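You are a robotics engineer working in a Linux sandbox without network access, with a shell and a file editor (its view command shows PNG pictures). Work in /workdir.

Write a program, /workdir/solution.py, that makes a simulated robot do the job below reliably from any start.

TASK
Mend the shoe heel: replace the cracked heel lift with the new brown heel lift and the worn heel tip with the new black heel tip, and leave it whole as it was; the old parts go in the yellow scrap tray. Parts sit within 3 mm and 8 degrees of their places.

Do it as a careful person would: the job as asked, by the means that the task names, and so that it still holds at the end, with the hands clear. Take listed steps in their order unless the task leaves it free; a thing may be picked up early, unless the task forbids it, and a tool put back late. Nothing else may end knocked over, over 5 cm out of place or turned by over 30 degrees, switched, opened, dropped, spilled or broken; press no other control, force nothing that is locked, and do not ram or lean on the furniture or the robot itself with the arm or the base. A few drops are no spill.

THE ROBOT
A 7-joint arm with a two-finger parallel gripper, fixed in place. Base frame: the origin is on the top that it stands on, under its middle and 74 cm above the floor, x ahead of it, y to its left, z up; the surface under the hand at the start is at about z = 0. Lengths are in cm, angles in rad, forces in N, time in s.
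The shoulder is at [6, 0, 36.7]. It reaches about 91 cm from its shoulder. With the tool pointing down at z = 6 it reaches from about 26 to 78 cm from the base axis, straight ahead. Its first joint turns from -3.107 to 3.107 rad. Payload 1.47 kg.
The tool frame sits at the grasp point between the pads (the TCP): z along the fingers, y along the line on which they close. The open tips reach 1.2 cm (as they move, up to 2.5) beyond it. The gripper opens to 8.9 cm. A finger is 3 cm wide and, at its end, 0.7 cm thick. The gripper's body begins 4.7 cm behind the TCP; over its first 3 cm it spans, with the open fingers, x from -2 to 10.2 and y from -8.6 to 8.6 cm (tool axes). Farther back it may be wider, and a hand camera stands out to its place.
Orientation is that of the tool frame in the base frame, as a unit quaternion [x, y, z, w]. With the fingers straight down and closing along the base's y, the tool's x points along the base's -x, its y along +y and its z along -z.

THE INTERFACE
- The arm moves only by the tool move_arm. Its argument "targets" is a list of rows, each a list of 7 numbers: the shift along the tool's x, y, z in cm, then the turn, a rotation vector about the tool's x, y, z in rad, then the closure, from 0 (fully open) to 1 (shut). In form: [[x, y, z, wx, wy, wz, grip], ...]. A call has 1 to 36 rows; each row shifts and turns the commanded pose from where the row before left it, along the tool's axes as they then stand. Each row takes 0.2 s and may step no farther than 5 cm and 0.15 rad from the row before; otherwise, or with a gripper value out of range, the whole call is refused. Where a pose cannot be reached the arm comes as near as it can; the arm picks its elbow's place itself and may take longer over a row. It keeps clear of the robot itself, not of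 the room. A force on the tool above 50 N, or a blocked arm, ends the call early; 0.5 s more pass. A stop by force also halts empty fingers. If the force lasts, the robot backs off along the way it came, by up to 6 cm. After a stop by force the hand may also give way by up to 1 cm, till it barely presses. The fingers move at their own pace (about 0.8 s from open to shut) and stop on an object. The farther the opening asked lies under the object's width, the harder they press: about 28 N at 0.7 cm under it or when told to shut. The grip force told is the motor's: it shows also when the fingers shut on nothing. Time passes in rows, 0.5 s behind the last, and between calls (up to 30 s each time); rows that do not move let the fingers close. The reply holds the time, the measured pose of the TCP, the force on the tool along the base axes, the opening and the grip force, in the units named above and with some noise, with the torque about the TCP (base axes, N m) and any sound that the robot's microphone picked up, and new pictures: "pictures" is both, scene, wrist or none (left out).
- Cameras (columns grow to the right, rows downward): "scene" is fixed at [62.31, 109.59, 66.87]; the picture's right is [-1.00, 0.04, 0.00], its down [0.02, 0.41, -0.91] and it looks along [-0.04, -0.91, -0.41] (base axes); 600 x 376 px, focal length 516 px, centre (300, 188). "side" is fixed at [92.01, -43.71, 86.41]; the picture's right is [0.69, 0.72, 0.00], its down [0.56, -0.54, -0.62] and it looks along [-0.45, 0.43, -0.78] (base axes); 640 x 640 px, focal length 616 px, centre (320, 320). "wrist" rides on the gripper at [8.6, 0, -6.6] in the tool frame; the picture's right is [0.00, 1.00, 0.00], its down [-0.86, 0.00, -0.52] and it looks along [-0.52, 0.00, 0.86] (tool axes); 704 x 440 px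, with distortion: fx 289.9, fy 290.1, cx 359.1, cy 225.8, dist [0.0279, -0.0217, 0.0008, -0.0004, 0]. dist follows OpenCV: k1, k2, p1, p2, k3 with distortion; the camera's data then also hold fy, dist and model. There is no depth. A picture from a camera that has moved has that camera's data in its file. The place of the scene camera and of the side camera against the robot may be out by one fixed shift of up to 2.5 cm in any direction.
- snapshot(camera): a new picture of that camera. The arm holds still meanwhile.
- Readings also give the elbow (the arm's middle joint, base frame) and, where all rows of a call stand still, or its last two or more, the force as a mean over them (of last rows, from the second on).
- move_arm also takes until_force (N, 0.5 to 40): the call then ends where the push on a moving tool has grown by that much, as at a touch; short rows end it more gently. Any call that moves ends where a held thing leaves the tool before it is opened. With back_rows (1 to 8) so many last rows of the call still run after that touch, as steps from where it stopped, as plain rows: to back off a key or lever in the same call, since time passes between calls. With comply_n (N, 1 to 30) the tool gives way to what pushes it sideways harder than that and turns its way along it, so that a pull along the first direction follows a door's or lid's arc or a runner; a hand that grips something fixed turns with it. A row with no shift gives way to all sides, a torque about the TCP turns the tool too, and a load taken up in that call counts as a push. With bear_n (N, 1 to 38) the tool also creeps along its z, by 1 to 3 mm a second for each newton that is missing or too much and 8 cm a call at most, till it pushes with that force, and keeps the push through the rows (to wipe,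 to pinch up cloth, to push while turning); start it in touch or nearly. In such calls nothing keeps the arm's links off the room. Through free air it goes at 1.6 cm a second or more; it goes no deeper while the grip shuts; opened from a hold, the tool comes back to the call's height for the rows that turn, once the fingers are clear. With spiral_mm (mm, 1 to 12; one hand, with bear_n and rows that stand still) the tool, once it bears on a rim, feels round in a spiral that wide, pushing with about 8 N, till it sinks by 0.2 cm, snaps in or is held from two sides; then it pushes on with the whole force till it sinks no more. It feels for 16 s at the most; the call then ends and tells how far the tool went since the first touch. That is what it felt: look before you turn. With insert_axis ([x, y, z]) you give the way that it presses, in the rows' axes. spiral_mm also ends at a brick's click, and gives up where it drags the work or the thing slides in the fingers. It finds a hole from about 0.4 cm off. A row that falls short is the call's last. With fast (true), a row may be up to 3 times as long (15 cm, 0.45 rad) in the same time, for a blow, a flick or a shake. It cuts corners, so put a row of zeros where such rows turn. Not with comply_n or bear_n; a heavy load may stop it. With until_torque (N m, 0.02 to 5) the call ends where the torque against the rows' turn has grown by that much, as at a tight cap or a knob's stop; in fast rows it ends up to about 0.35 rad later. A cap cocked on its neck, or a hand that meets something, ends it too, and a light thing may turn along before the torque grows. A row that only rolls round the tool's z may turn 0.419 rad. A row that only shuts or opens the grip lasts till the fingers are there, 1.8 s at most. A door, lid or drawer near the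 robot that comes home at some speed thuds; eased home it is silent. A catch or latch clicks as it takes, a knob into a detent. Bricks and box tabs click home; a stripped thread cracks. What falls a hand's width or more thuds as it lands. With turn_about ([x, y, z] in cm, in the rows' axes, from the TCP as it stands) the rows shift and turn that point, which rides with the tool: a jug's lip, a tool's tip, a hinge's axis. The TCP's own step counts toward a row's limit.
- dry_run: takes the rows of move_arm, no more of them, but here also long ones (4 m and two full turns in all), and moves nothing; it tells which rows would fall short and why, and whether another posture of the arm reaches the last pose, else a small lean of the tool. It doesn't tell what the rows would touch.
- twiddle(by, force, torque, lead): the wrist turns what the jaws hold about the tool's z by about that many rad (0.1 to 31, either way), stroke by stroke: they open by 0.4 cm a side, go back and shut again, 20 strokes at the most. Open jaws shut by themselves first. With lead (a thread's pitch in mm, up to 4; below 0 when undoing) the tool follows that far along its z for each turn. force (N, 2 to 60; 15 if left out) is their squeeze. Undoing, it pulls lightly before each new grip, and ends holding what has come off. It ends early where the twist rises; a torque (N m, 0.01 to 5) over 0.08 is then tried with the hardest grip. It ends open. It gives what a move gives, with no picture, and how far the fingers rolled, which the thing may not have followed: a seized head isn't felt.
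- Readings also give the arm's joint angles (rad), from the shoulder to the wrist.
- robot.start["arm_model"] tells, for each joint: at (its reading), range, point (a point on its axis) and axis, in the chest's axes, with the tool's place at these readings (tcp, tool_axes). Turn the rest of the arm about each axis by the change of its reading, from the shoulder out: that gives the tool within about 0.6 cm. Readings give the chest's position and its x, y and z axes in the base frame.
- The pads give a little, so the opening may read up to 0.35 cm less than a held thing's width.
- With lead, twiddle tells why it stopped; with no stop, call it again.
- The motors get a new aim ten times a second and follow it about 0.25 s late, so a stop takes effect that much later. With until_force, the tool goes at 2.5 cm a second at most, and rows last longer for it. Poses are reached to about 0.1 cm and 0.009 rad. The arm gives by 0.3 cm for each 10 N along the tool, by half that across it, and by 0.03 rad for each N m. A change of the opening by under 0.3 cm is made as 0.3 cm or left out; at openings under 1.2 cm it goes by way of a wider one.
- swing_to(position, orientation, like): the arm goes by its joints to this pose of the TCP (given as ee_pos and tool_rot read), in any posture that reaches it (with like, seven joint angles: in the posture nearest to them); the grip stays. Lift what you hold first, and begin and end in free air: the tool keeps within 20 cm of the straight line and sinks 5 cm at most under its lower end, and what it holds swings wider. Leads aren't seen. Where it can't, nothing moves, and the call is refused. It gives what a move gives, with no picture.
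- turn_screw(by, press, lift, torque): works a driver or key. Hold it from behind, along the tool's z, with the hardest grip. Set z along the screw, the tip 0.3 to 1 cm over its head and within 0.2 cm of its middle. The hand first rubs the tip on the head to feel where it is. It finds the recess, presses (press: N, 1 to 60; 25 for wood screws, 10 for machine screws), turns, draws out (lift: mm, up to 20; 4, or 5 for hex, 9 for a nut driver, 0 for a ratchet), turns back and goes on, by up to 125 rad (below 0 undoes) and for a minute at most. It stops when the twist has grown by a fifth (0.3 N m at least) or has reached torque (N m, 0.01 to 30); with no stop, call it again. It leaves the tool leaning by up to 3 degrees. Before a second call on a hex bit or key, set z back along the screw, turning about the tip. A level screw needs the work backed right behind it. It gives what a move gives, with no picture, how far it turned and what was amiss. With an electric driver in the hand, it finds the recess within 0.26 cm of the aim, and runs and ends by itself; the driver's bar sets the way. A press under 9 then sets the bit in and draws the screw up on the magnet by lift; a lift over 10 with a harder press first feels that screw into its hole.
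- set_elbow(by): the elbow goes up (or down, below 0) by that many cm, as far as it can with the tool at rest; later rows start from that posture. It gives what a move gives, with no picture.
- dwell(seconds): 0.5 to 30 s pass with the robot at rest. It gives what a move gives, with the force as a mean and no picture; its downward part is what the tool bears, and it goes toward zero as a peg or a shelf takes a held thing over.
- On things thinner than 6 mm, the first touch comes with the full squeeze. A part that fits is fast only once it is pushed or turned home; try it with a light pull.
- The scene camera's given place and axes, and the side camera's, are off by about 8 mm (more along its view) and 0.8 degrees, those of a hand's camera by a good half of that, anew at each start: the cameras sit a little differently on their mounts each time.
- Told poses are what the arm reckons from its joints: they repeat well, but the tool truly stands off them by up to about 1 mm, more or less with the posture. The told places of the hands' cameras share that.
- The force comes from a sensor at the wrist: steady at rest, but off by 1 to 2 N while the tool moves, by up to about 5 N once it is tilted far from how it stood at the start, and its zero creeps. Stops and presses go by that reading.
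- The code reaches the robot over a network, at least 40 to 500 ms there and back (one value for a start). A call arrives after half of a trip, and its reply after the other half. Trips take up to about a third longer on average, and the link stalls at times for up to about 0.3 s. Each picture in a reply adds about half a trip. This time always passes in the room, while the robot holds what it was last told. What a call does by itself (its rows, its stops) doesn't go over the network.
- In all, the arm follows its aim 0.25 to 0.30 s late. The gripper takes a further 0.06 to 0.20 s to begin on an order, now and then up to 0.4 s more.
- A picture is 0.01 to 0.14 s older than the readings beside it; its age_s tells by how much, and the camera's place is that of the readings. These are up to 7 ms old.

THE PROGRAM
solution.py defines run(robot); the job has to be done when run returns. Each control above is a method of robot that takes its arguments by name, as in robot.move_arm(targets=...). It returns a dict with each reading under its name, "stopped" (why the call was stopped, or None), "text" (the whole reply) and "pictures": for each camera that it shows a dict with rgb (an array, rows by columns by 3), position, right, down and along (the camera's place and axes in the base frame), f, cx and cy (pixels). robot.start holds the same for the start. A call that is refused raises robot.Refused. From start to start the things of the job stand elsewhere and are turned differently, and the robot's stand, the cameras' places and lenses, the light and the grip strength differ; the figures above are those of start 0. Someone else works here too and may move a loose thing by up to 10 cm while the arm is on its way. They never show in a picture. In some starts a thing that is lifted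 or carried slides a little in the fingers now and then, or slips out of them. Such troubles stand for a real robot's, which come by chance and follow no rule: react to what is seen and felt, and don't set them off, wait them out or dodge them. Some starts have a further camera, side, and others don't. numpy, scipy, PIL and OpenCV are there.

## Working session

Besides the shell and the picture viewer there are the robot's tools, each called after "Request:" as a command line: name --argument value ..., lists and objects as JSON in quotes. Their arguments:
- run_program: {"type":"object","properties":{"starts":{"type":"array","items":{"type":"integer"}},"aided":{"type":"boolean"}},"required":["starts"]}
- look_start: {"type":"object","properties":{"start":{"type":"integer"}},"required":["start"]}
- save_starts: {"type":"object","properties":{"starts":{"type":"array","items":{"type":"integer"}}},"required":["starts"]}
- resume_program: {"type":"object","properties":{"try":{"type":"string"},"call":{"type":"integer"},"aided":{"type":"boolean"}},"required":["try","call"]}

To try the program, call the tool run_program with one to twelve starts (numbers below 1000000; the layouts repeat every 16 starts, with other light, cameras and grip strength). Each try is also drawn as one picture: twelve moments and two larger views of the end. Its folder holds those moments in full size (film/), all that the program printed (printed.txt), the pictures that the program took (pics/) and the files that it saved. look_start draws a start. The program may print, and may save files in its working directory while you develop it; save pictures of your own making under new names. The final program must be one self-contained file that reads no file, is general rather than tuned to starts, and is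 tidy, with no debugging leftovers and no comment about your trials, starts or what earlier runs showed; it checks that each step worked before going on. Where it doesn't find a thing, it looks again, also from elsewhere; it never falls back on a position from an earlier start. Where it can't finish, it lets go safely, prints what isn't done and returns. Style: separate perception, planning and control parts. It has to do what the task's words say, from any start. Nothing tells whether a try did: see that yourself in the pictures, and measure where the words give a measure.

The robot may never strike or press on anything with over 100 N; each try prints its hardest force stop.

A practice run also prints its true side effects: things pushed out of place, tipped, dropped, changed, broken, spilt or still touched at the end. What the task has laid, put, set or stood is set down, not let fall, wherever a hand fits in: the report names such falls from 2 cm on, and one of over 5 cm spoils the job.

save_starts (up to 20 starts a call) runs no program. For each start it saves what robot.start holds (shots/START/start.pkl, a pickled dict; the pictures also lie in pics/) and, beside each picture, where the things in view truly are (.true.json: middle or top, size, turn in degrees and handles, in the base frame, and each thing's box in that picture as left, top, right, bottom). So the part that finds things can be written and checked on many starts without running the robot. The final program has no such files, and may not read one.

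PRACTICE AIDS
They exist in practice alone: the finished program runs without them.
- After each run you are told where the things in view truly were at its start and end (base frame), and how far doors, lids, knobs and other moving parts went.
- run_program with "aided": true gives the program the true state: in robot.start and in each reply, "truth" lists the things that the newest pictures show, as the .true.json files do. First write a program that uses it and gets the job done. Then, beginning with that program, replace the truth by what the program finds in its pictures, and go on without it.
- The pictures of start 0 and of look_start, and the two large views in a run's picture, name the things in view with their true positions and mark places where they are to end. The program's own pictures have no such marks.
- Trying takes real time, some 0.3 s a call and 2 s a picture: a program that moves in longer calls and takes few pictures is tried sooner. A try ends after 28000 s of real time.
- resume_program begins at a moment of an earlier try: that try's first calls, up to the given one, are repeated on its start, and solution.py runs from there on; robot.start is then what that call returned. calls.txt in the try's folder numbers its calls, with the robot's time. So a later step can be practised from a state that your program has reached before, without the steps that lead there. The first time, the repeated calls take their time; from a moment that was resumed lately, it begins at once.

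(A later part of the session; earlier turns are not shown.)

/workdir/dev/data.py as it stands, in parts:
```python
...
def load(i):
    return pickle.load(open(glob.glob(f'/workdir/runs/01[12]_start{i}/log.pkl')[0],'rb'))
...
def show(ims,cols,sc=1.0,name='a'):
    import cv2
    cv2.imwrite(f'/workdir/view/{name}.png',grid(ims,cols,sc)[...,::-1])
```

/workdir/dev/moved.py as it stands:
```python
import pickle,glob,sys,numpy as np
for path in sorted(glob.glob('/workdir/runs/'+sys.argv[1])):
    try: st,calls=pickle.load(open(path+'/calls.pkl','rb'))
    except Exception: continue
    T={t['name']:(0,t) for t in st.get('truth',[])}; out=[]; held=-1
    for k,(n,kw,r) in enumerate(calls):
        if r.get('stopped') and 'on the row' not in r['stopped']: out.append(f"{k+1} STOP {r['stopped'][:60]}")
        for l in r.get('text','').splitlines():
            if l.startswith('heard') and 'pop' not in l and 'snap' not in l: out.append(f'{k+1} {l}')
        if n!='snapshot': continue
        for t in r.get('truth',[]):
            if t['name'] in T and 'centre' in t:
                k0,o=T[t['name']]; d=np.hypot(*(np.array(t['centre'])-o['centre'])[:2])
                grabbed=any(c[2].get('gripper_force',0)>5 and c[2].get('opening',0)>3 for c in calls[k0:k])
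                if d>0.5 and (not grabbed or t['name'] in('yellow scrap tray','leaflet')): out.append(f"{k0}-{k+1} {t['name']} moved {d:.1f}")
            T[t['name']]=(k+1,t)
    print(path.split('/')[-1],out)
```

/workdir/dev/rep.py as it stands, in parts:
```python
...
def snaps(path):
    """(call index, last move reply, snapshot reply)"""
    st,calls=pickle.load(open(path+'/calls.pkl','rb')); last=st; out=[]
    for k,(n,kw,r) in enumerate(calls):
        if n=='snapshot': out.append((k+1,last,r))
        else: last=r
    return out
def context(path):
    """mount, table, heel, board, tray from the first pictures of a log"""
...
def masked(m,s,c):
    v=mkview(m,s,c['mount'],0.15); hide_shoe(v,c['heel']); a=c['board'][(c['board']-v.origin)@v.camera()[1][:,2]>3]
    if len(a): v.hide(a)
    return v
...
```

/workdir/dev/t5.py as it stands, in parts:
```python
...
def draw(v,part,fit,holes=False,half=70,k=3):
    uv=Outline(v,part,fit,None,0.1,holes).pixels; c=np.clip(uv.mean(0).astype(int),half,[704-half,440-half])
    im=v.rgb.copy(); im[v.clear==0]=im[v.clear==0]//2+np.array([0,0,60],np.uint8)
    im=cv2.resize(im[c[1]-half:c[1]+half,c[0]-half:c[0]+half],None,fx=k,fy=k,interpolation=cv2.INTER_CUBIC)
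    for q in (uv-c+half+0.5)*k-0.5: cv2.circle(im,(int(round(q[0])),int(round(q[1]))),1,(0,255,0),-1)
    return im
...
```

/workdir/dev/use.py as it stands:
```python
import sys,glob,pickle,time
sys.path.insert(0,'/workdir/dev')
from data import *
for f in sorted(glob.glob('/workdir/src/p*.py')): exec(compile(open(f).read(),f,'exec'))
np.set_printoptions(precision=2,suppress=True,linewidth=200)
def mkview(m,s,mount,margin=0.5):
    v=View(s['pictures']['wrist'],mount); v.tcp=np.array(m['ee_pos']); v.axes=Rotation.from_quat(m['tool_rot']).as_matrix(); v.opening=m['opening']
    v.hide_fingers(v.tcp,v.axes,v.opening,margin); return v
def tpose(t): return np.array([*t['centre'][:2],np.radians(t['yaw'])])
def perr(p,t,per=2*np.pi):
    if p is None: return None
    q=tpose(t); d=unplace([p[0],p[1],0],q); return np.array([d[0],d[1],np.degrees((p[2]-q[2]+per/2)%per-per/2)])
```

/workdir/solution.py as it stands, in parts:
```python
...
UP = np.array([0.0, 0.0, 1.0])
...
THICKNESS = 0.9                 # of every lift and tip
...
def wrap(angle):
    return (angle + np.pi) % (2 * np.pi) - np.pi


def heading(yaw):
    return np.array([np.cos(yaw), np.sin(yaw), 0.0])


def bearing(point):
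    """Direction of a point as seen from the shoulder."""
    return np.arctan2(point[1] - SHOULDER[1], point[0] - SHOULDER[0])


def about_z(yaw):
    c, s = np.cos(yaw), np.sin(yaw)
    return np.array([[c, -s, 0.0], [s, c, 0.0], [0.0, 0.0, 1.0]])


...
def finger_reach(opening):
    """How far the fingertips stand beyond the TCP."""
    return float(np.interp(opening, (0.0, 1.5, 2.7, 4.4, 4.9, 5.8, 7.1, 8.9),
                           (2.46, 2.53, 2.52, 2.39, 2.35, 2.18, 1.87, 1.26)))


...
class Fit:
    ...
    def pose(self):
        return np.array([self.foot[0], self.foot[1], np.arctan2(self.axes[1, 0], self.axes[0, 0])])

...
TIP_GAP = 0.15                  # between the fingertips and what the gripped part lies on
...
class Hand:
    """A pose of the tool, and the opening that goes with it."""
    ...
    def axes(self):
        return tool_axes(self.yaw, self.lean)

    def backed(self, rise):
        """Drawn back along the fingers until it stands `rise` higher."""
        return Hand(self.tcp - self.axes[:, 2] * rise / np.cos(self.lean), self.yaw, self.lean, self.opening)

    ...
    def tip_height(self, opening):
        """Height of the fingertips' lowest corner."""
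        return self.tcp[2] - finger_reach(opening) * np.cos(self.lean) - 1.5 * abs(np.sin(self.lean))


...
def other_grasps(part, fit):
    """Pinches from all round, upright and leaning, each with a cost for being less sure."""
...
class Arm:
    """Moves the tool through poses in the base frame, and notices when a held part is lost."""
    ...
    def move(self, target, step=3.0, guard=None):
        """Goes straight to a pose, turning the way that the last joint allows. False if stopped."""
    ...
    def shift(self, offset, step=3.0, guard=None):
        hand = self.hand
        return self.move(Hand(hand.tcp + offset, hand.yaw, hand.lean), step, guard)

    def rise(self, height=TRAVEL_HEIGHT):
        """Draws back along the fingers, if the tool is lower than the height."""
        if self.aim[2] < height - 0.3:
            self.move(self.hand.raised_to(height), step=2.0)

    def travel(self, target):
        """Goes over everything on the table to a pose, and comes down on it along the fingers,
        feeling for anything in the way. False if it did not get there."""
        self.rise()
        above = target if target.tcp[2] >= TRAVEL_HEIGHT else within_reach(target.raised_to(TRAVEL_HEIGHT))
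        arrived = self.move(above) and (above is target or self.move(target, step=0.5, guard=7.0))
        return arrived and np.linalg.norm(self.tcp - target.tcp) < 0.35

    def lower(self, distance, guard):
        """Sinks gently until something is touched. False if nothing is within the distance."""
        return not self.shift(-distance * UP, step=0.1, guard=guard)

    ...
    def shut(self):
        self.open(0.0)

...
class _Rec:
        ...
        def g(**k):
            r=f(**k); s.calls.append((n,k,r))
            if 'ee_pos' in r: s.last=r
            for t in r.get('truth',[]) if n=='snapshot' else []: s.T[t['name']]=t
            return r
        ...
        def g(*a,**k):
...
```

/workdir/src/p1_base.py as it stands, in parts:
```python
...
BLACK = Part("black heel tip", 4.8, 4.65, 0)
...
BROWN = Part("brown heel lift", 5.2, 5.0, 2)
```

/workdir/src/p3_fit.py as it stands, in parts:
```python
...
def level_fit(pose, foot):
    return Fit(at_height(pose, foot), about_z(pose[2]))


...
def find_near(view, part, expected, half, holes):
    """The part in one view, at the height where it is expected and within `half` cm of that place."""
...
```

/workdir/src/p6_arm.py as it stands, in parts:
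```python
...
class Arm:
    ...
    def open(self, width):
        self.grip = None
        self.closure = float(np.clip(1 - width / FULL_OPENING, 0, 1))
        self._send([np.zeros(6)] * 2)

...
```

```bash
cd /workdir/dev; python moved.py '016*'; sed -n '/transfer  brown/,$p' ../runs/016_start47/notes.txt | cut -c1-200 | head -60; echo; sed -n '/transfer  black/,$p' ../runs/016_start52/notes.txt | cut -c1-200 | head -40
```

```text
016_start44 []
016_start45 ['97-101 brown heel lift moved 6.5']
016_start46 []
016_start47 ['103 STOP stopped in row 1: the held thing left the tool; the commande', '99-108 brown heel lift moved 1.1', '117 STOP stopped in row 6: the held thing left the tool; the commande', '162 heard: thud']
016_start48 ['123-123 leaflet moved 16.6', '123-132 leaflet moved 16.6']
016_start49 ['117-121 cream heel lift moved 6.8']
016_start50 []
016_start51 ['99-103 brown heel lift moved 8.0']
016_start52 []
016_start53 ['98-102 brown heel lift moved 7.4']
016_start55 ['112 STOP stopped in row 1: the held thing left the tool; the commande', '154 STOP stopped in row 2: the held thing left the tool; the commande', '150-159 brown heel lift moved 2.1', '177-187 brown heel lift moved 0.6', '195 STOP stopped in row 2: the held thing left the tool; the commande', '191-200 brown heel lift moved 1.4', '246-246 leaflet moved 12.4', '246-255 leaflet moved 12.4']
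016_start56 ['141-141 leaflet moved 23.5', '141-150 leaflet moved 23.5']
[92 t204] transfer  brown seat
[92 t204]  pick_up  brown True
[92 t204]   locate  brown
[95 t213]    find_parts -> {brown:Fit([71.9  24.55  0.12] 90.7 s0.96 v1.00)}
[95 t213]   locate -> Fit([71.9  24.55  0.12] 90.7 s0.96 v1.00)
[95 t213]   plan_grasp -> (Hand([71.57 24.67  2.87] 111 -20), False)
[95 t213]   pinch  brown Fit([71.9  24.55  0.12] 90.7 s0.96 v1.00) Hand([71.57 24.67  2.87] 111 -20) False
[99 t225]    find_near -> Fit([71.88 24.55  0.05] 90.8 s0.88 v1.00) brown exp Fit([71.9  24.55  0.12] 90.7 s0.96 v1.00) truth [71.8, 24.7, 0.5] 91.0 0
[101 t231]    lower -> True tcp [71.57, 24.74, 2.49] F [0.2, -0.3, 0.9]
[104 t236]   pinch -> False
[104 t236]   locate  brown
[108 t243]    find_parts -> {brown:Fit([70.84 24.5   0.11] 89.4 s0.92 v1.00)}
[108 t243]   locate -> Fit([70.84 24.5   0.11] 89.4 s0.92 v1.00)
[108 t243]   plan_grasp -> (Hand([70.47 24.75  2.93] 109 -30), False)
[108 t243]   pinch  brown Fit([70.84 24.5   0.11] 89.4 s0.92 v1.00) Hand([70.47 24.75  2.93] 109 -30) False
[112 t255]    find_near -> Fit([70.85 24.48  0.03] 89.2 s0.94 v1.00) brown exp Fit([70.84 24.5   0.11] 89.4 s0.92 v1.00) truth [70.7, 24.6, 0.5] 90.0 0
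[114 t261]    lower -> True tcp [70.46, 24.84, 2.5] F [-0.8, -0.8, 1.3]
[117 t267]   pinch raised Dropped()
[117 t267]  pick_up raised Dropped()
[118 t269]  pick_up  brown True
[118 t269]   locate  brown
[123 t276]    find_parts -> {brown:Fit([70.07 24.73  0.14] 92.5 s0.96 v1.00)}
[123 t276]   locate -> Fit([70.07 24.73  0.14] 92.5 s0.96 v1.00)
[123 t276]   plan_grasp -> (Hand([69.82 25.44  2.96] 103 -20), False)
[123 t276]   pinch  brown Fit([70.07 24.73  0.14] 92.5 s0.96 v1.00) Hand([69.82 25.44  2.96] 103 -20) False
[127 t288]    find_near -> Fit([70.07 24.77  0.06] 92.1 s0.96 v1.00) brown exp Fit([70.07 24.73  0.14] 92.5 s0.96 v1.00) truth [70.0, 24.8, 0.5] 93.0 0
[129 t294]    lower -> True tcp [69.93, 25.76, 2.49] F [-0.8, -0.7, 1.5]
[133 t302]   pinch -> True
[133 t302]   park  brown
[133 t302]    set_down  Hand([28.66 22.64  2.83] 99 -20) 0.00
[139 t311]    set_down -> False
[139 t311]    set_down  Hand([28.66 22.64  2.83] 99 -20) 0.00
[143 t316]    set_down -> False
[143 t316]    set_down  Hand([28.66 22.64  2.83] 99 -20) 0.00
[148 t322]    set_down -> False
[148 t322]   park raised Stuck('there is no free place for the brown heel lift')
[148 t322]  pick_up raised Stuck('there is no free place for the brown heel lift')
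[148 t322] transfer raised Stuck('there is no free place for the brown heel lift')
[148 t322] withdraw 
[148 t322]  park  brown
[148 t322]   set_down  Hand([28.66 22.66  2.82] 99 -20) 0.00
[152 t327]   set_down -> False
[152 t327]   set_down  Hand([28.66 22.66  2.82] 99 -20) 0.00
[157 t333]   set_down -> False
[157 t333]   set_down  Hand([28.65 22.7   2.81] 99 -21) 0.00
[161 t338]   set_down -> False
[161 t338]  park raised Stuck('there is no free place for the brown heel lift')

[136 t317] transfer  black seat
[136 t317]  pick_up  black True
[136 t317]   locate  black
[139 t325]    find_parts -> {black:Fit([52.27 23.2   0.07] 94.1 s1.00 v1.00)}
[139 t325]   locate -> Fit([52.27 23.2   0.07] 94.1 s1.00 v1.00)
[139 t325]   plan_grasp -> (Hand([52.32 22.5   2.59] 274 0), True)
[139 t325]   pinch  black Fit([52.27 23.2   0.07] 94.1 s1.00 v1.00) Hand([52.32 22.5   2.59] 274 0) True
[143 t341]    find_near -> Fit([52.3  23.27  0.04] 94.4 s1.00 v1.00) black exp Fit([52.27 23.2   0.07] 94.1 s1.00 v1.00) truth [52.3, 23.2, 0.5] 94.0 0
[145 t347]    lower -> True tcp [52.35, 22.54, 2.25] F [-1.0, -0.2, 1.1]
[149 t356]   pinch -> True
[149 t356]  seat  black
[152 t360]   find_near -> Fit([67.97 -0.94 15.72] 134.5 s0.55 v0.52) black exp Fit([67.84 -1.34 15.73] 134.9 s0.00 v0.00) truth [67.7, -1.3, 16.1] 135.0 3
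[154 t366]   lower -> True tcp [68.24, -2.21, 15.41] F [-0.3, 0.4, 0.5]
[157 t373]   lower -> True tcp [68.08, -2.05, 15.43] F [-0.6, 0.2, 0.7]
[160 t379]   lower -> True tcp [68.43, -2.43, 15.52] F [-0.6, 0.0, 0.9]
[163 t385]   lower -> True tcp [68.09, -2.42, 15.5] F [-0.8, 0.3, 1.0]
[166 t391]   lower -> True tcp [68.43, -2.05, 15.48] F [-0.3, 0.0, 0.9]
[169 t397]   lower -> True tcp [67.92, -1.87, 15.48] F [-0.8, 0.4, 0.8]
[172 t404]   lower -> True tcp [68.64, -2.55, 15.47] F [-0.5, 0.2, 0.2]
[173 t405]  seat raised Stuck('the black heel tip does not go onto the pins')
[173 t405] transfer raised Stuck('the black heel tip does not go onto the pins')
[173 t405] withdraw 
[174 t407]  park  black
[174 t407]   set_down  Hand([ 61.29 -15.74   2.5 ] -60 -0) 0.00
[177 t421]    lower -> True tcp [61.28, -15.82, 2.69] F [-0.1, 0.2, 0.8]
[180 t428]   set_down -> True
[180 t428]  park -> True
```

View /workdir/runs/016_start47/film.png

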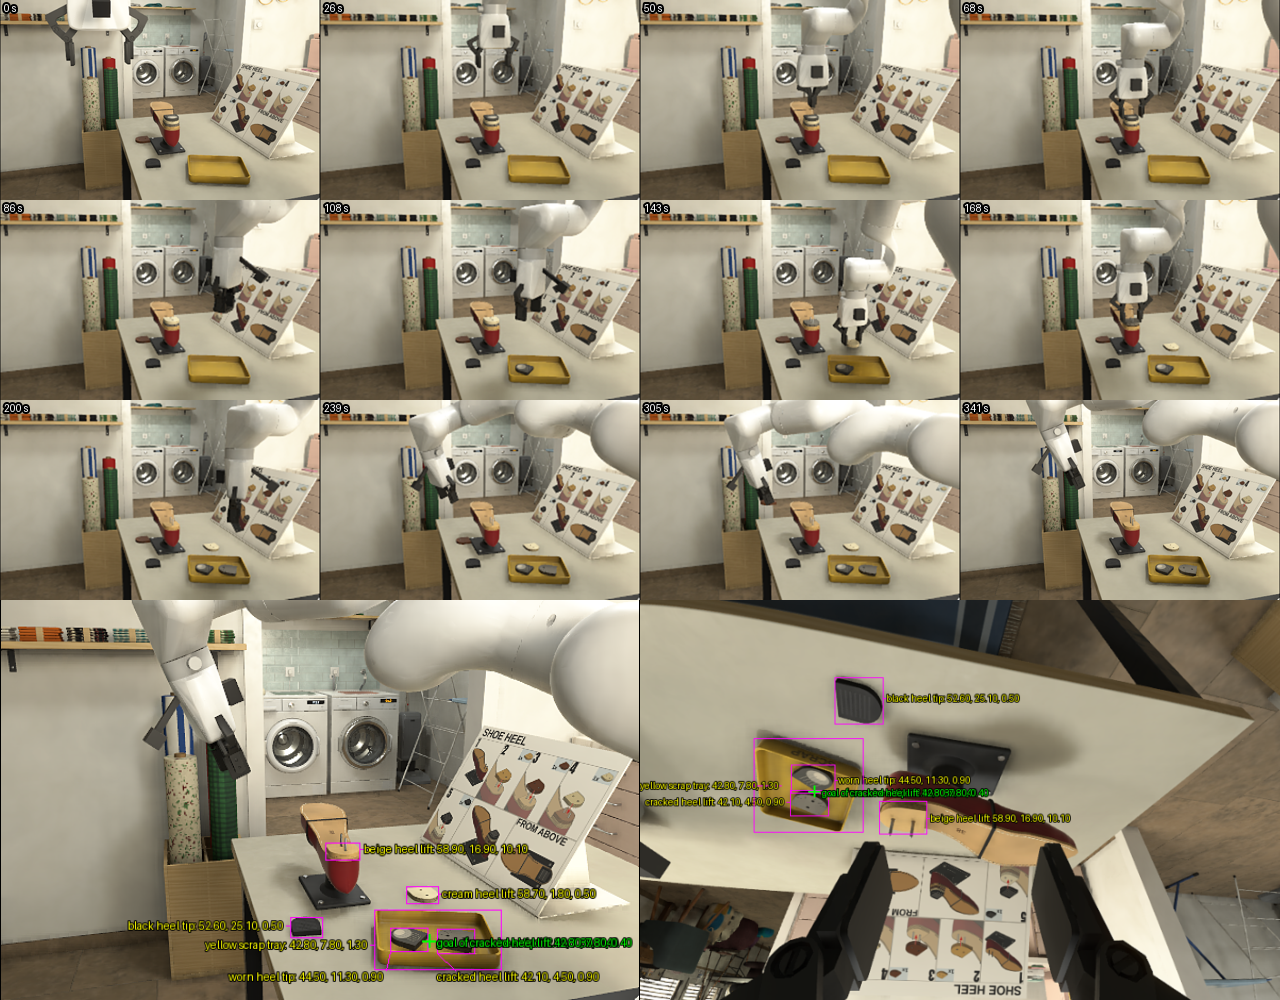

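```bash
cd /workdir/dev; cat > calls.py <<'E'
import pickle,sys,numpy as np
st,calls=pickle.load(open(f'/workdir/runs/{sys.argv[1]}/calls.pkl','rb'))
for k in range(int(sys.argv[2])-1,min(int(sys.argv[3]),len(calls))):
    n,kw,r=calls[k]; R=np.array(kw.get('targets',[[0]*7]))
    tr=[(t['centre'],t['yaw'],t['tilt']) for t in r.get('truth',[]) if len(sys.argv)>4 and sys.argv[4] in t['name']]
    if n=='snapshot': print(k+1,'snap',tr); continue
    extra=[l[:150] for l in r['text'].splitlines() if not l.split(':')[0] in('time','ee_pos','tool_rot','wrist_force','moment','opening','gripper_force','joint angles','elbow','chest position','chest axes') and 'on the row' not in l]
    print(k+1,len(R),R[:,:6].sum(0).round(2),round(R[-1,6],2),kw.get('until_force',''),r['ee_pos'],'o',r['opening'],r['gripper_force'],'F',r['wrist_force'],'J',r['joint angles'] if 'J' in sys.argv else '',tr,extra,'TOUCH' if 'on the row' in (r['stopped'] or '') else '')
E
python calls.py 016_start47 100 104 brown;python calls.py 016_start47 113 118 brown; python calls.py 016_start47 130 142 brown J
```

```text
100 9 [ 0.05 -0.04  2.98 -0.   -0.   -0.  ] 0.26 5.0 [71.6, 24.73, 3.07] o 6.6 0.0 F [0.0, -0.5, 0.4] J  [([71.8, 24.7, 0.5], 91.0, 0)] ["joints allow a turn about the tool's z of: [4.538, -1.92]"] 
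101 13 [ 0.41  0.    1.13  0.   -0.    0.  ] 0.26 3.0 [71.57, 24.74, 2.49] o 6.6 0.1 F [0.2, -0.3, 0.9] J  [([71.8, 24.7, 0.5], 91.0, 0)] ["joints allow a turn about the tool's z of: [4.538, -1.92]"] TOUCH
102 2 [-0.13  0.   -0.36  0.   -0.    0.  ] 0.26  [71.57, 24.72, 2.89] o 6.6 0.0 F [0.0, -0.5, 0.5] J  [([71.8, 24.7, 0.5], 91.0, 0)] ["joints allow a turn about the tool's z of: [4.538, -1.92]"] 
103 2 [0. 0. 0. 0. 0. 0.] 1.0  [71.74, 24.88, 3.74] o 0.0 23.3 F [-0.4, -0.7, 0.8] J  [([71.5, 24.8, 0.4], 90.0, 0)] ['mean force: [-1.12, -0.1, 6.66]', "joints allow a turn about the tool's z of: [4.538, -1.92]", 'stopped in row 1: the held thing left the tool; the commanded pose is now the measured one'] 
104 2 [0. 0. 0. 0. 0. 0.] 0.26  [71.76, 24.9, 3.69] o 6.6 0.0 F [-0.1, -0.6, 0.3] J  [([70.7, 24.6, 0.5], 90.0, 0)] ['mean force: [-0.08, -0.45, 0.7]', "joints allow a turn about the tool's z of: [4.538, -1.92]"] 
113 10 [ 0.04  0.    3.22  0.   -0.    0.  ] 0.26 5.0 [70.42, 24.8, 3.09] o 6.6 0.0 F [-0.1, -0.6, 0.7] J  [([70.7, 24.6, 0.5], 90.0, 0)] ["joints allow a turn about the tool's z of: [4.363, -1.92]"] 
114 13 [ 0.6   0.    1.04 -0.   -0.   -0.  ] 0.26 3.0 [70.46, 24.84, 2.5] o 6.6 0.1 F [-0.8, -0.8, 1.3] J  [([70.7, 24.6, 0.5], 90.0, 0)] ["joints allow a turn about the tool's z of: [4.363, -1.92]"] TOUCH
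115 2 [-0.18  0.   -0.32 -0.   -0.    0.  ] 0.26  [70.44, 24.86, 2.89] o 6.6 0.0 F [-0.4, -0.6, 0.6] J  [([70.7, 24.6, 0.5], 90.0, 0)] ["joints allow a turn about the tool's z of: [4.363, -1.92]"] 
116 2 [0. 0. 0. 0. 0. 0.] 1.0  [70.46, 24.96, 3.05] o 5.17 27.6 F [-0.3, 1.1, 3.4] J  [([70.6, 24.6, 0.5], 91.0, 2)] ['mean force: [-0.23, 0.5, 2.29]', "joints allow a turn about the tool's z of: [4.363, -1.92]"] 
117 6 [-0.    0.   -2.31  0.   -0.    0.  ] 1.0  [70.02, 25.91, 4.81] o 0.09 1.6 F [-0.5, -0.5, 0.2] J  [([70.0, 24.8, 0.5], 93.0, 0)] ["joints allow a turn about the tool's z of: [4.363, -1.92]", 'stopped in row 6: the held thing left the tool; the commanded pose is now the measured one'] 
118 2 [0. 0. 0. 0. 0. 0.] 0.27  [70.02, 25.92, 4.8] o 6.51 0.1 F [-0.3, -0.5, 0.4] J  [([70.0, 24.8, 0.5], 93.0, 0)] ['mean force: [-0.38, -0.59, 0.53]', "joints allow a turn about the tool's z of: [4.363, -1.92]"] 
130 2 [-0.12 -0.   -0.34  0.    0.   -0.  ] 0.3  [69.92, 25.74, 2.89] o 6.2 0.1 F [0.1, -0.6, 0.7] J [0.518, 1.368, -0.091, 0.724, -0.264, 1.161, -1.164] [([70.0, 24.8, 0.5], 93.0, 0)] ["joints allow a turn about the tool's z of: [4.538, -1.92]"] 
131 2 [0. 0. 0. 0. 0. 0.] 1.0  [69.92, 25.71, 2.85] o 5.04 27.5 F [-0.2, -0.8, 0.6] J [0.518, 1.37, -0.091, 0.724, -0.262, 1.161, -1.164] [([70.1, 24.8, 0.5], 93.0, 0)] ['mean force: [-0.14, -0.55, 0.58]', "joints allow a turn about the tool's z of: [4.538, -1.92]"] 
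132 6 [ 0.   -0.   -2.13 -0.    0.   -0.  ] 1.0  [69.7, 26.46, 4.84] o 5.04 27.6 F [-0.2, -0.6, 0.3] J [0.531, 1.326, -0.087, 0.745, -0.264, 1.185, -1.162] [([69.8, 25.6, 2.4], 93.0, 0)] ["joints allow a turn about the tool's z of: [4.538, -1.92]"] 
133 9 [ -0.    -0.   -15.05   0.     0.     0.  ] 1.0  [68.66, 30.63, 17.22] o 5.04 27.0 F [-0.2, -0.5, 0.2] J [0.585, 1.278, -0.08, 0.482, -0.246, 1.504, -1.192] [([68.8, 29.8, 14.8], 93.0, 0)] ['out of reach, approached as far as the arm can: row 8 (row 8: the arm is stretched; short by 1.9 cm and 0.0 rad)', "joints allow a turn about the tool's z of: [4.363, -1.92]"] 
134 2 [-0.   0.  -1.8  0.   0.   0. ] 1.0  [68.3, 31.14, 18.94] o 5.04 28.1 F [-0.2, -0.6, 0.0] J [0.63, 1.337, -0.339, 0.34, 0.002, 1.587, -1.25] [([68.5, 30.3, 16.5], 93.0, 0)] ["joints allow a turn about the tool's z of: [0.0, 0.0]"] 
135 15 [ 4.360e+00 -4.042e+01 -1.590e+00  2.000e-02  0.000e+00  6.000e-02] 1.0  [66.03, 31.12, 18.92] o 5.04 27.2 F [-0.3, -0.5, 0.4] J [0.576, 1.539, -0.33, -0.061, 0.009, 1.787, -1.229] [([66.2, 30.3, 16.5], 93.0, 0)] ['out of reach, approached as far as the arm can: row 1 (row 1: joint 4 at its end (1 is at the shoulder); short by 0.5 cm and 0.0 rad)', "joints allow a turn about the tool's z of: [4.189, -1.745]"] 
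136 36 [ 1.880e+00 -1.676e+01  6.170e+00  1.000e-02  0.000e+00  2.000e-02] 1.0 7.0 [65.96, 31.15, 18.85] o 5.04 27.9 F [-0.1, -0.7, 0.4] J [0.576, 1.545, -0.33, -0.072, 0.009, 1.791, -1.227] [([66.1, 30.3, 16.5], 93.0, 0)] ['out of reach, approached as far as the arm can: row 1 (row 1: joint 4 at its end (1 is at the shoulder); short by 0.4 cm and 0.0 rad)', "joints allow a turn about the tool's z of: [4.189, -1.745]"] 
137 36 [ 1.550e+00 -1.675e+01  6.290e+00  1.000e-02  0.000e+00  2.000e-02] 1.0 7.0 [65.84, 31.17, 18.84] o 5.04 27.5 F [-0.3, -0.6, 0.0] J [0.581, 1.539, -0.333, -0.058, 0.005, 1.791, -1.227] [([66.0, 30.3, 16.5], 93.0, 1)] ['out of reach, approached as far as the arm can: row 1 (row 1: joint 4 at its end (1 is at the shoulder); short by 0.4 cm and 0.0 rad)', "joints allow a turn about the tool's z of: [4.189, -1.745]"] 
138 11 [ 0.37 -4.65  1.77  0.   -0.    0.01] 1.0 7.0 [65.72, 31.21, 18.71] o 5.04 27.9 F [-0.3, -0.6, 0.2] J [0.581, 1.538, -0.33, -0.054, 0.009, 1.794, -1.229] [([65.8, 30.3, 16.3], 93.0, 1)] ['out of reach, approached as far as the arm can: row 1 (row 1: joint 4 at its end (1 is at the shoulder); short by 0.4 cm and 0.0 rad)', "joints allow a turn about the tool's z of: [4.189, -1.745]"] 
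139 2 [ 0.   -0.   -0.4  -0.01 -0.    0.  ] 1.0  [65.77, 31.39, 19.1] o 5.04 27.6 F [-0.3, -0.8, -0.1] J [0.586, 1.531, -0.333, -0.049, 0.005, 1.792, -1.225] [([65.9, 30.5, 16.7], 93.0, 1)] ["joints allow a turn about the tool's z of: [4.189, -1.745]"] 
140 14 [ 3.54e+00 -3.78e+01 -1.27e+00  2.00e-02 -0.00e+00  5.00e-02] 1.0  [65.69, 31.4, 19.07] o 5.04 27.5 F [-0.1, -0.8, 0.0] J [0.585, 1.536, -0.333, -0.058, 0.005, 1.796, -1.223] [([65.8, 30.5, 16.7], 93.0, 1)] ['out of reach, approached as far as the arm can: row 1 (row 1: joint 4 at its end (1 is at the shoulder); short by 2.9 cm and 0.0 rad)', "joints allow a turn about the tool's z of: [4.189, -1.745]"] 
141 36 [ 1.730e+00 -1.663e+01  6.220e+00  1.000e-02 -0.000e+00  2.000e-02] 1.0 7.0 [65.57, 31.42, 19.01] o 5.04 27.9 F [-0.5, -0.6, 0.2] J [0.585, 1.541, -0.333, -0.07, 0.005, 1.801, -1.222] [([65.7, 30.5, 16.6], 93.0, 1)] ['out of reach, approached as far as the arm can: row 1 (row 1: joint 4 at its end (1 is at the shoulder); short by 0.4 cm and 0.0 rad)', "joints allow a turn about the tool's z of: [4.189, -1.745]"] 
142 36 [ 1.400e+00 -1.662e+01  6.340e+00  1.000e-02  0.000e+00  2.000e-02] 1.0 7.0 [65.43, 31.38, 18.92] o 5.04 27.8 F [-0.1, -0.7, 0.0] J [0.585, 1.541, -0.333, -0.066, 0.005, 1.806, -1.22] [([65.6, 30.5, 16.6], 93.0, 1)] ['out of reach, approached as far as the arm can: row 1 (row 1: joint 4 at its end (1 is at the shoulder); short by 0.4 cm and 0.0 rad)', "joints allow a turn about the tool's z of: [4.189, -1.745]"] 
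```

```bash
cd /workdir/dev; sed -n '/transfer  brown/,/seat  brown/p' ../runs/016_start55/notes.txt | grep -v 'locate\|find_parts\|pinch  ' | cut -c1-180 | head -60; python calls.py 016_start52 145 156 black
```

```text
[93 t181] transfer  brown seat
[93 t181]  pick_up  brown True
[104 t203]   plan_grasp -> (Hand([ 57.   -34.77   2.91] 29 -10), False)
[108 t213]    find_near -> Fit([ 57.16 -34.97   0.34] -79.9 s0.64 v1.00) brown exp Fit([ 57.06 -35.07   0.35] -80.6 s0.57 v1.00) truth [56.8, -35.3, 0.5] -81.0 0
[110 t218]    lower -> True tcp [57.18, -34.64, 2.21] F [0.0, -0.2, 0.1]
[113 t223]   pinch -> False
[146 t279]   plan_grasp -> (Hand([ 56.69 -35.08   3.  ] 44 -20), False)
[150 t289]    find_near -> Fit([ 56.98 -35.23   0.34] -75.4 s0.60 v1.00) brown exp Fit([ 56.8  -35.48   0.31] -76.0 s0.62 v1.00) truth [56.6, -35.7, 0.5] -76.0 0
[152 t294]    lower -> True tcp [57.03, -34.74, 2.36] F [-0.8, 0.3, 0.9]
[155 t299]   pinch -> False
[159 t305]   plan_grasp -> (Hand([ 58.13 -36.75   2.94] 43 -20), False)
[163 t315]    find_near -> Fit([ 58.29 -37.21   0.16] -77.9 s0.68 v1.00) brown exp Fit([ 58.23 -37.15   0.25] -77.0 s0.69 v1.00) truth [58.0, -37.3, 0.5] -77.0 0
[165 t320]    lower -> True tcp [58.34, -36.71, 2.37] F [-0.6, 0.4, 1.0]
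[168 t326]   pinch -> False
[173 t333]   plan_grasp -> (Hand([ 57.47 -36.06   2.97] 48 -20), False)
[177 t343]    find_near -> Fit([ 57.98 -36.21   0.35] -83.4 s0.64 v1.00) brown exp Fit([ 57.63 -36.48   0.29] -82.5 s0.62 v1.00) truth [57.4, -36.7, 0.5] -83.0 0
[179 t348]    lower -> True tcp [57.82, -35.76, 2.32] F [-0.9, 0.2, 1.3]
[182 t354]   pinch -> False
[187 t360]   plan_grasp -> (Hand([ 57.22 -35.54   3.02] 45 -20), False)
[191 t370]    find_near -> Fit([ 57.71 -35.63   0.38] -85.4 s0.69 v1.00) brown exp Fit([ 57.36 -35.96   0.34] -85.3 s0.58 v1.00) truth [57.1, -36.2, 0.5] -85.0 0
[193 t375]    lower -> True tcp [57.63, -35.09, 2.35] F [-0.8, -0.1, 0.7]
[196 t380]   pinch -> False
[200 t386]   plan_grasp -> (Hand([ 56.58 -34.26   2.9 ] 35 -10), False)
[204 t395]    find_near -> Fit([ 56.67 -34.75   0.44] -84.8 s0.68 v1.00) brown exp Fit([ 56.3  -34.9    0.37] -85.0 s0.58 v1.00) truth [56.1, -35.2, 0.5] -84.0 0
[206 t401]    lower -> True tcp [57.06, -34.04, 2.2] F [-0.1, -0.2, 0.5]
[210 t407]   pinch -> True
[210 t407]   park  brown
[210 t407]    set_down  Hand([ 20.15 -29.55   2.57] 369 -10) 0.00
[213 t422]     lower -> True tcp [20.54, -29.46, 2.61] F [-0.2, 0.2, 0.2]
[216 t428]    set_down -> True
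[216 t428]   park -> True
[219 t436]   plan_grasp -> (Hand([ 19.04 -29.08   2.64] 76 0), True)
[224 t453]    find_near -> Fit([ 18.94 -29.77   0.1 ] -103.2 s0.93 v1.00) brown exp Fit([ 18.86 -29.76   0.16] -104.3 s0.85 v1.00) truth [18.8, -29.8, 0.5] -103.0 0
[226 t458]    lower -> True tcp [19.19, -29.01, 2.11] F [-0.2, 0.1, -0.2]
[230 t465]   pinch -> True
[230 t465]  seat  brown
145 13 [-0.   0.   1.2 -0.   0.  -0. ] 0.34 3.0 [52.35, 22.54, 2.25] o 5.79 0.1 F [-1.0, -0.2, 1.1] J  [([52.3, 23.2, 0.5], 94.0, 0)] ["joints allow a turn about the tool's z of: [1.745, -5.76]"] TOUCH
146 2 [ 0.   -0.   -0.33  0.    0.   -0.  ] 0.34  [52.39, 22.56, 2.53] o 5.79 0.1 F [-0.2, 0.2, 0.1] J  [([52.3, 23.2, 0.5], 94.0, 0)] ["joints allow a turn about the tool's z of: [1.745, -5.76]"] 
147 2 [0. 0. 0. 0. 0. 0.] 1.0  [52.39, 22.57, 2.56] o 4.32 26.9 F [-0.2, 0.0, 0.4] J  [([52.3, 23.2, 0.5], 94.0, 0)] ['mean force: [-0.25, 0.08, 0.41]', "joints allow a turn about the tool's z of: [1.745, -5.76]"] 
148 5 [ 0. -0. -2. -0.  0.  0.] 1.0  [52.36, 22.51, 4.52] o 4.32 26.6 F [-0.3, 0.3, -0.2] J  [([52.3, 23.2, 2.4], 94.0, 0)] ["joints allow a turn about the tool's z of: [1.745, -5.76]"] 
149 9 [  0.    -0.   -14.42   0.     0.    -0.  ] 1.0  [52.4, 22.52, 18.93] o 4.32 26.7 F [-0.2, 0.2, -0.1] J  [([52.4, 23.3, 16.8], 94.0, 3)] ["joints allow a turn about the tool's z of: [1.222, -5.585]"] 
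150 11 [28.06 -5.4  -0.    0.   -0.   -0.7 ] 1.0  [68.35, -1.84, 18.91] o 4.32 27.0 F [-0.4, 0.1, -0.1] J  [([67.7, -1.3, 16.7], 135.0, 3)] ["joints allow a turn about the tool's z of: [2.618, -4.189]"] 
151 3 [ 0.   0.   0.7  0.  -0.  -0. ] 1.0 7.0 [68.37, -1.81, 18.22] o 4.32 26.4 F [-0.5, 0.2, -0.1] J  [([67.7, -1.3, 16.1], 135.0, 3)] ["joints allow a turn about the tool's z of: [2.618, -4.189]"] 
152 snap [([67.7, -1.3, 16.1], 135.0, 3)]
153 6 [ 0.19  0.37  2.29 -0.    0.   -0.01] 1.0 8.0 [68.25, -2.22, 15.96] o 4.64 27.7 F [-0.2, 0.3, -0.1] J  [([67.6, -1.7, 13.8], 135.0, 3)] ["joints allow a turn about the tool's z of: [2.793, -4.189]"] 
154 19 [ 0.   0.   1.8  0.  -0.  -0. ] 1.0 8.0 [68.24, -2.21, 15.41] o 4.64 27.7 F [-0.3, 0.4, 0.5] J  [([67.6, -1.7, 13.3], 135.0, 3)] ["joints allow a turn about the tool's z of: [2.793, -4.189]"] TOUCH
155 3 [-0.  -0.  -0.6 -0.  -0.  -0. ] 1.0  [68.22, -2.2, 16.02] o 4.64 28.4 F [-0.3, 0.2, -0.2] J  [([67.5, -1.7, 13.9], 135.0, 3)] ["joints allow a turn about the tool's z of: [2.793, -4.189]"] 
156 2 [-0.25  0.   -0.   -0.    0.   -0.  ] 1.0 8.0 [68.06, -2.06, 15.99] o 4.64 27.2 F [-0.2, 0.3, -0.1] J  [([67.4, -1.5, 13.9], 135.0, 3)] ["joints allow a turn about the tool's z of: [2.793, -4.189]"] 
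```

```bash
cd /workdir/dev; cat > t20.py <<'E'
from rep import *; from t5 import draw
ims=[]
for run,kk,name in (('016_start55',108,BROWN),('016_start55',104,BROWN),('016_start55',204,BROWN),('016_start52',152,BLACK)):
    path=f'/workdir/runs/{run}'; c=context(path); print(c['mount'])
    k,m,s=[x for x in snaps(path) if x[0]==kk][0]; v=masked(m,s,c) if name is BROWN else mkview(m,s,c['mount'],0.15)
    t=[t for t in s['truth'] if t['name']==name.name][0]; tf=level_fit(tpose(t),t['centre'][2]-0.47)
    f=find_near(v,name,tf,1.0,name.has_holes); print(perr(f.pose,t),f.support,f.foot[2])
    v.rgb=np.clip(255*(v.rgb/255)**0.6,0,255).astype(np.uint8)
    h=(50,4) if name is BROWN else (100,2)
    ims+=[draw(v,name,tf,name.has_holes,*h),draw(v,name,f,name.has_holes,*h)]
show(ims,4,1,'a')
E
python t20.py
```

```text
[ 0.06 -0.13 -0.53 -0.01 -0.    0.01]
[-0.04  0.15 -0.83] 0.7361111111111112 0.02327991200973678
[ 0.06 -0.13 -0.53 -0.01 -0.    0.01]
[-0.18  0.23  1.17] 0.4583333333333333 0.048016949687652195
[ 0.06 -0.13 -0.53 -0.01 -0.    0.01]
[-0.02  0.12 -0.9 ] 0.8472222222222222 0.010948592733202946
[-0.19 -0.36 -0.67  0.   -0.    0.01]
[ 0.06  0.26 -0.33] 0.5333333333333333 15.621924083886354
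```

View /workdir/view/a.png

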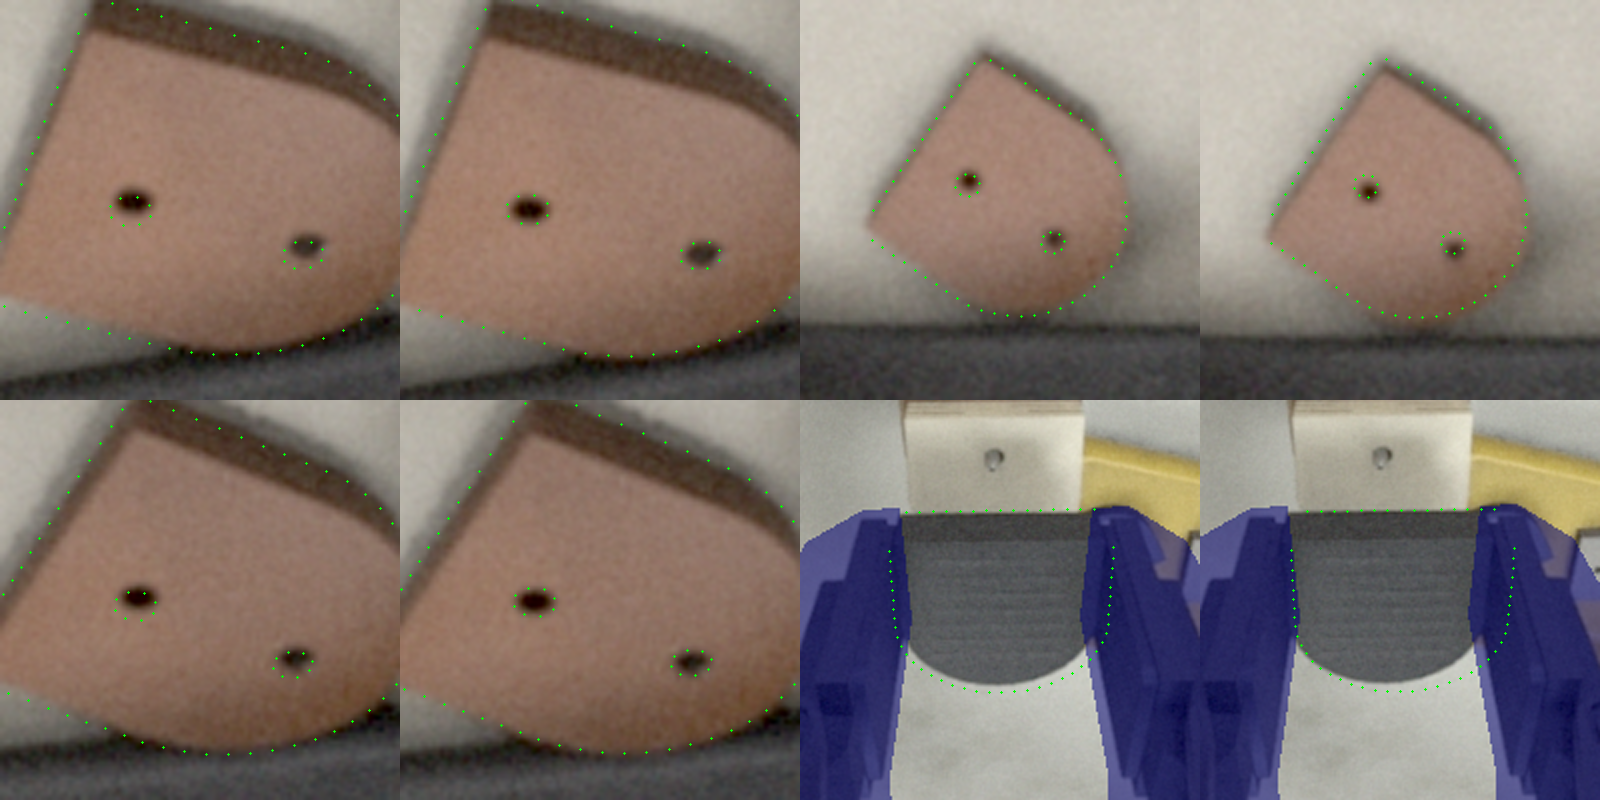

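```bash
cd /workdir/dev; cat > slides.py <<'E'
import pickle,glob,sys,numpy as np
from scipy.spatial.transform import Rotation
np.set_printoptions(precision=2,suppress=True,linewidth=200)
for path in sorted(glob.glob('/workdir/runs/'+sys.argv[1])):
    st,calls=pickle.load(open(path+'/calls.pkl','rb')); prev=None; out=[]
    for k,(n,kw,r) in enumerate(calls):
        if n=='snapshot': continue
        cur=None
        if r['gripper_force']>10 and r['opening']>3.5:
            A=Rotation.from_quat(r['tool_rot']).as_matrix()
            for t in r.get('truth',[]):
                l=(np.array(t['centre'])-r['ee_pos'])@A
                if np.linalg.norm(l-[0,0,2.1])<2.2 and abs(l[2]-2.1)<0.55 and (cur is None or abs(l[2]-2.1)<abs(cur[1][2]-2.1)): cur=(t['name'][:5],l,t['tilt'])
        if cur and prev and cur[0]==prev[0] and (np.linalg.norm(cur[1]-prev[1])>0.25 or abs(cur[2]-prev[2])>=2):
            out.append(f"{k+1} {cur[0]} z{r['ee_pos'][2]:.0f} d{cur[1]-prev[1]} tilt {prev[2]}>{cur[2]}")
        prev=cur
    print(path.split('/')[-1],'; '.join(out))
E
python slides.py '01[56]*'
```

```text
Traceback (most recent call last):
  File "/workdir/dev/slides.py", line 12, in <module>
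    l=(np.array(t['centre'])-r['ee_pos'])@A
                ~^^^^^^^^^^
KeyError: 'centre'
```

```bash
cd /workdir/dev; sed -i "s/for t in r.get('truth',\[\]):/for t in [t for t in r.get('truth',[]) if 'centre' in t]:/" slides.py; python slides.py '01[56]*'
```

```text
015_start32 
015_start33 
015_start34 66 cream z19 d[-0.36  0.07  0.03] tilt 0>1; 108 brown z19 d[0.7  0.01 0.11] tilt 0>0
015_start35 
015_start36 
015_start37 
015_start38 
015_start39 39 worn  z22 d[-0.33 -0.08 -0.04] tilt 0>0; 82 crack z19 d[-0.47  0.02  0.07] tilt 0>0
015_start40 
015_start41 
015_start42 134 brown z19 d[ 0.15  0.21 -0.03] tilt 0>0
015_start43 
016_start44 
016_start45 
016_start46 
016_start47 
016_start48 
016_start49 135 cream z19 d[-0.01 -0.03  0.3 ] tilt 0>1; 177 black z19 d[-0.02 -0.04 -0.01] tilt 0>2; 187 black z15 d[ 0.05 -0.06 -0.01] tilt 2>0
016_start50 69 cream z19 d[-0.68 -0.02  0.03] tilt 0>2; 112 brown z19 d[ 0.57 -0.01  0.03] tilt 0>2; 130 brown z19 d[-0.36  0.04 -0.03] tilt 0>0
016_start51 65 cream z19 d[-0.34 -0.03  0.05] tilt 0>0
016_start52 106 brown z19 d[-0.63  0.02  0.05] tilt 0>0; 149 black z19 d[-0.09 -0.07  0.01] tilt 0>3; 159 black z16 d[-0.66  0.02  0.11] tilt 3>3; 172 black z15 d[-0.01  0.01 -0.08] tilt 3>1
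016_start53 
016_start55 254 cream z18 d[-0.34  0.06  0.04] tilt 0>0
016_start56 
```

```bash
cd /workdir; cp solution.py dev/keep016.py; cat > dev/ex10.py <<'E'

def run(robot):
    np.set_printoptions(precision=2,suppress=True,linewidth=200)
    arm=Arm(robot); last={}
    orig=arm._read
    def rd(r):
        orig(r)
        for t in r.get('truth',[]):
            if 'centre' in t: last[t['name']]=t
    arm._read=rd; rd(robot.start)
    def tf(n):
        t=last[n]; return level_fit([*t['centre'][:2],np.radians(t['yaw'])],0.0)
    name='black heel tip'; part=BLACK
    if np.hypot(*(tf('brown heel lift').foot-tf('cream heel lift').foot)[:2])>20: name,part='brown heel lift',BROWN
    def see():
        r=robot.snapshot(camera='wrist')
        for t in r['truth']:
            if 'centre' in t: last[t['name']]=t
    f=tf(name); arm.travel(Hand(f.foot+19*UP,bearing(f.foot))); see(); home=tf(name).foot
    log=open('exp.txt','w')
    seed=int(abs(robot.start['pictures']['wrist']['rgb'].astype(int).sum())); rng=np.random.default_rng(seed)
    # drags
    arm.shut()
    for lean,force,ang in ((0,4,0),(-25,4,180),(25,4,90),(-25,8,270)):
        f=tf(name); yaw=bearing(f.foot)+0.5; h=Hand(f.foot.copy(),yaw,np.radians(lean),0.0)
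        h.tcp=f.foot+THICKNESS*UP-h.axes@(-1.5*np.sign(lean),0,finger_reach(0))
        arm.move(h.backed(3)); arm.move(h.backed(0.5),step=0.5); ok=arm.lower(1.2,3.0)
        z=arm.hand.tip_height(0); arm.shift(-force/20*UP); F=arm.force.copy()
        arm.shift(4*heading(yaw+np.radians(ang)),step=0.4); F2=arm.force.copy()
        arm.shift(2*UP); g=tf(name)
        print('drag',lean,force,ang,ok,round(z,2),F,F2,'moved',(g.foot-f.foot)@about_z(yaw+np.radians(ang)),round(np.degrees(wrap(g.pose[2]-f.pose[2]))),file=log)
    for i in range(24):
        f=tf(name)
        if last[name]['tilt']>5 or np.linalg.norm(f.foot-home)>9: print('lost',last[name],file=log); break
        while True:
            turn=int(rng.integers(0,36))*10; lean=int(rng.choice([0,10,-10,20,-20,20,-20,30,-30])); slide=float(rng.choice([0,.5,-.5]))
            yaw=f.pose[2]+np.radians(turn)
            if abs(wrap(yaw-bearing(f.foot)))<1.7: break
        k=[(t,l,s) for t,l,s in product(range(0, 360, 10), (0, 10, -10, 20, -20, 30, -30), (0.0, 0.5, -0.5))].index((turn,lean,slide))
        hand=list(other_grasps(part,f))[k][0]; err=rng.normal(0,0.1,3)*(1,1,0); hand.tcp=hand.tcp+err
        arm.open(hand.opening); arm.move(hand.backed(3)); arm.move(hand.backed(0.3),step=0.6); arm.lower(1.2,3.0)
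        touched=arm.hand.tip_height(arm.opening)
        arm.shift((touched + TIP_GAP - arm.hand.tip_height(hand.opening - 1.1)) * UP); z0=arm.tcp[2]
        arm.shut(); o=arm.opening; dz=arm.tcp[2]-z0; h0=arm.hand
        res='shut'
        if o>3:
            arm.move(h0.backed(2.0),step=0.5); arm.shift(0*UP); t=last[name]; res='OK' if t['centre'][2]>1.8 else 'lift'; tilt=t['tilt']
            arm.move(h0.backed(0.3),step=0.5,guard=4.0); 
        else: tilt=0
        arm.open(hand.opening); arm.move(arm.hand.backed(3)); g=tf(name)
        print('pinch',part.name[:5],turn,lean,slide,res,f'w {hand.opening-1:.2f} o {o} dz {dz:.2f} touched {touched:.2f} tilt {tilt} moved {np.linalg.norm(g.foot-f.foot):.2f} turned {np.degrees(wrap(g.pose[2]-f.pose[2])):.0f}',file=log)
    arm.rise(); log.close()
E
cat src/p[1-6]*.py dev/ex10.py > solution.py
```

```text
(no output)
```

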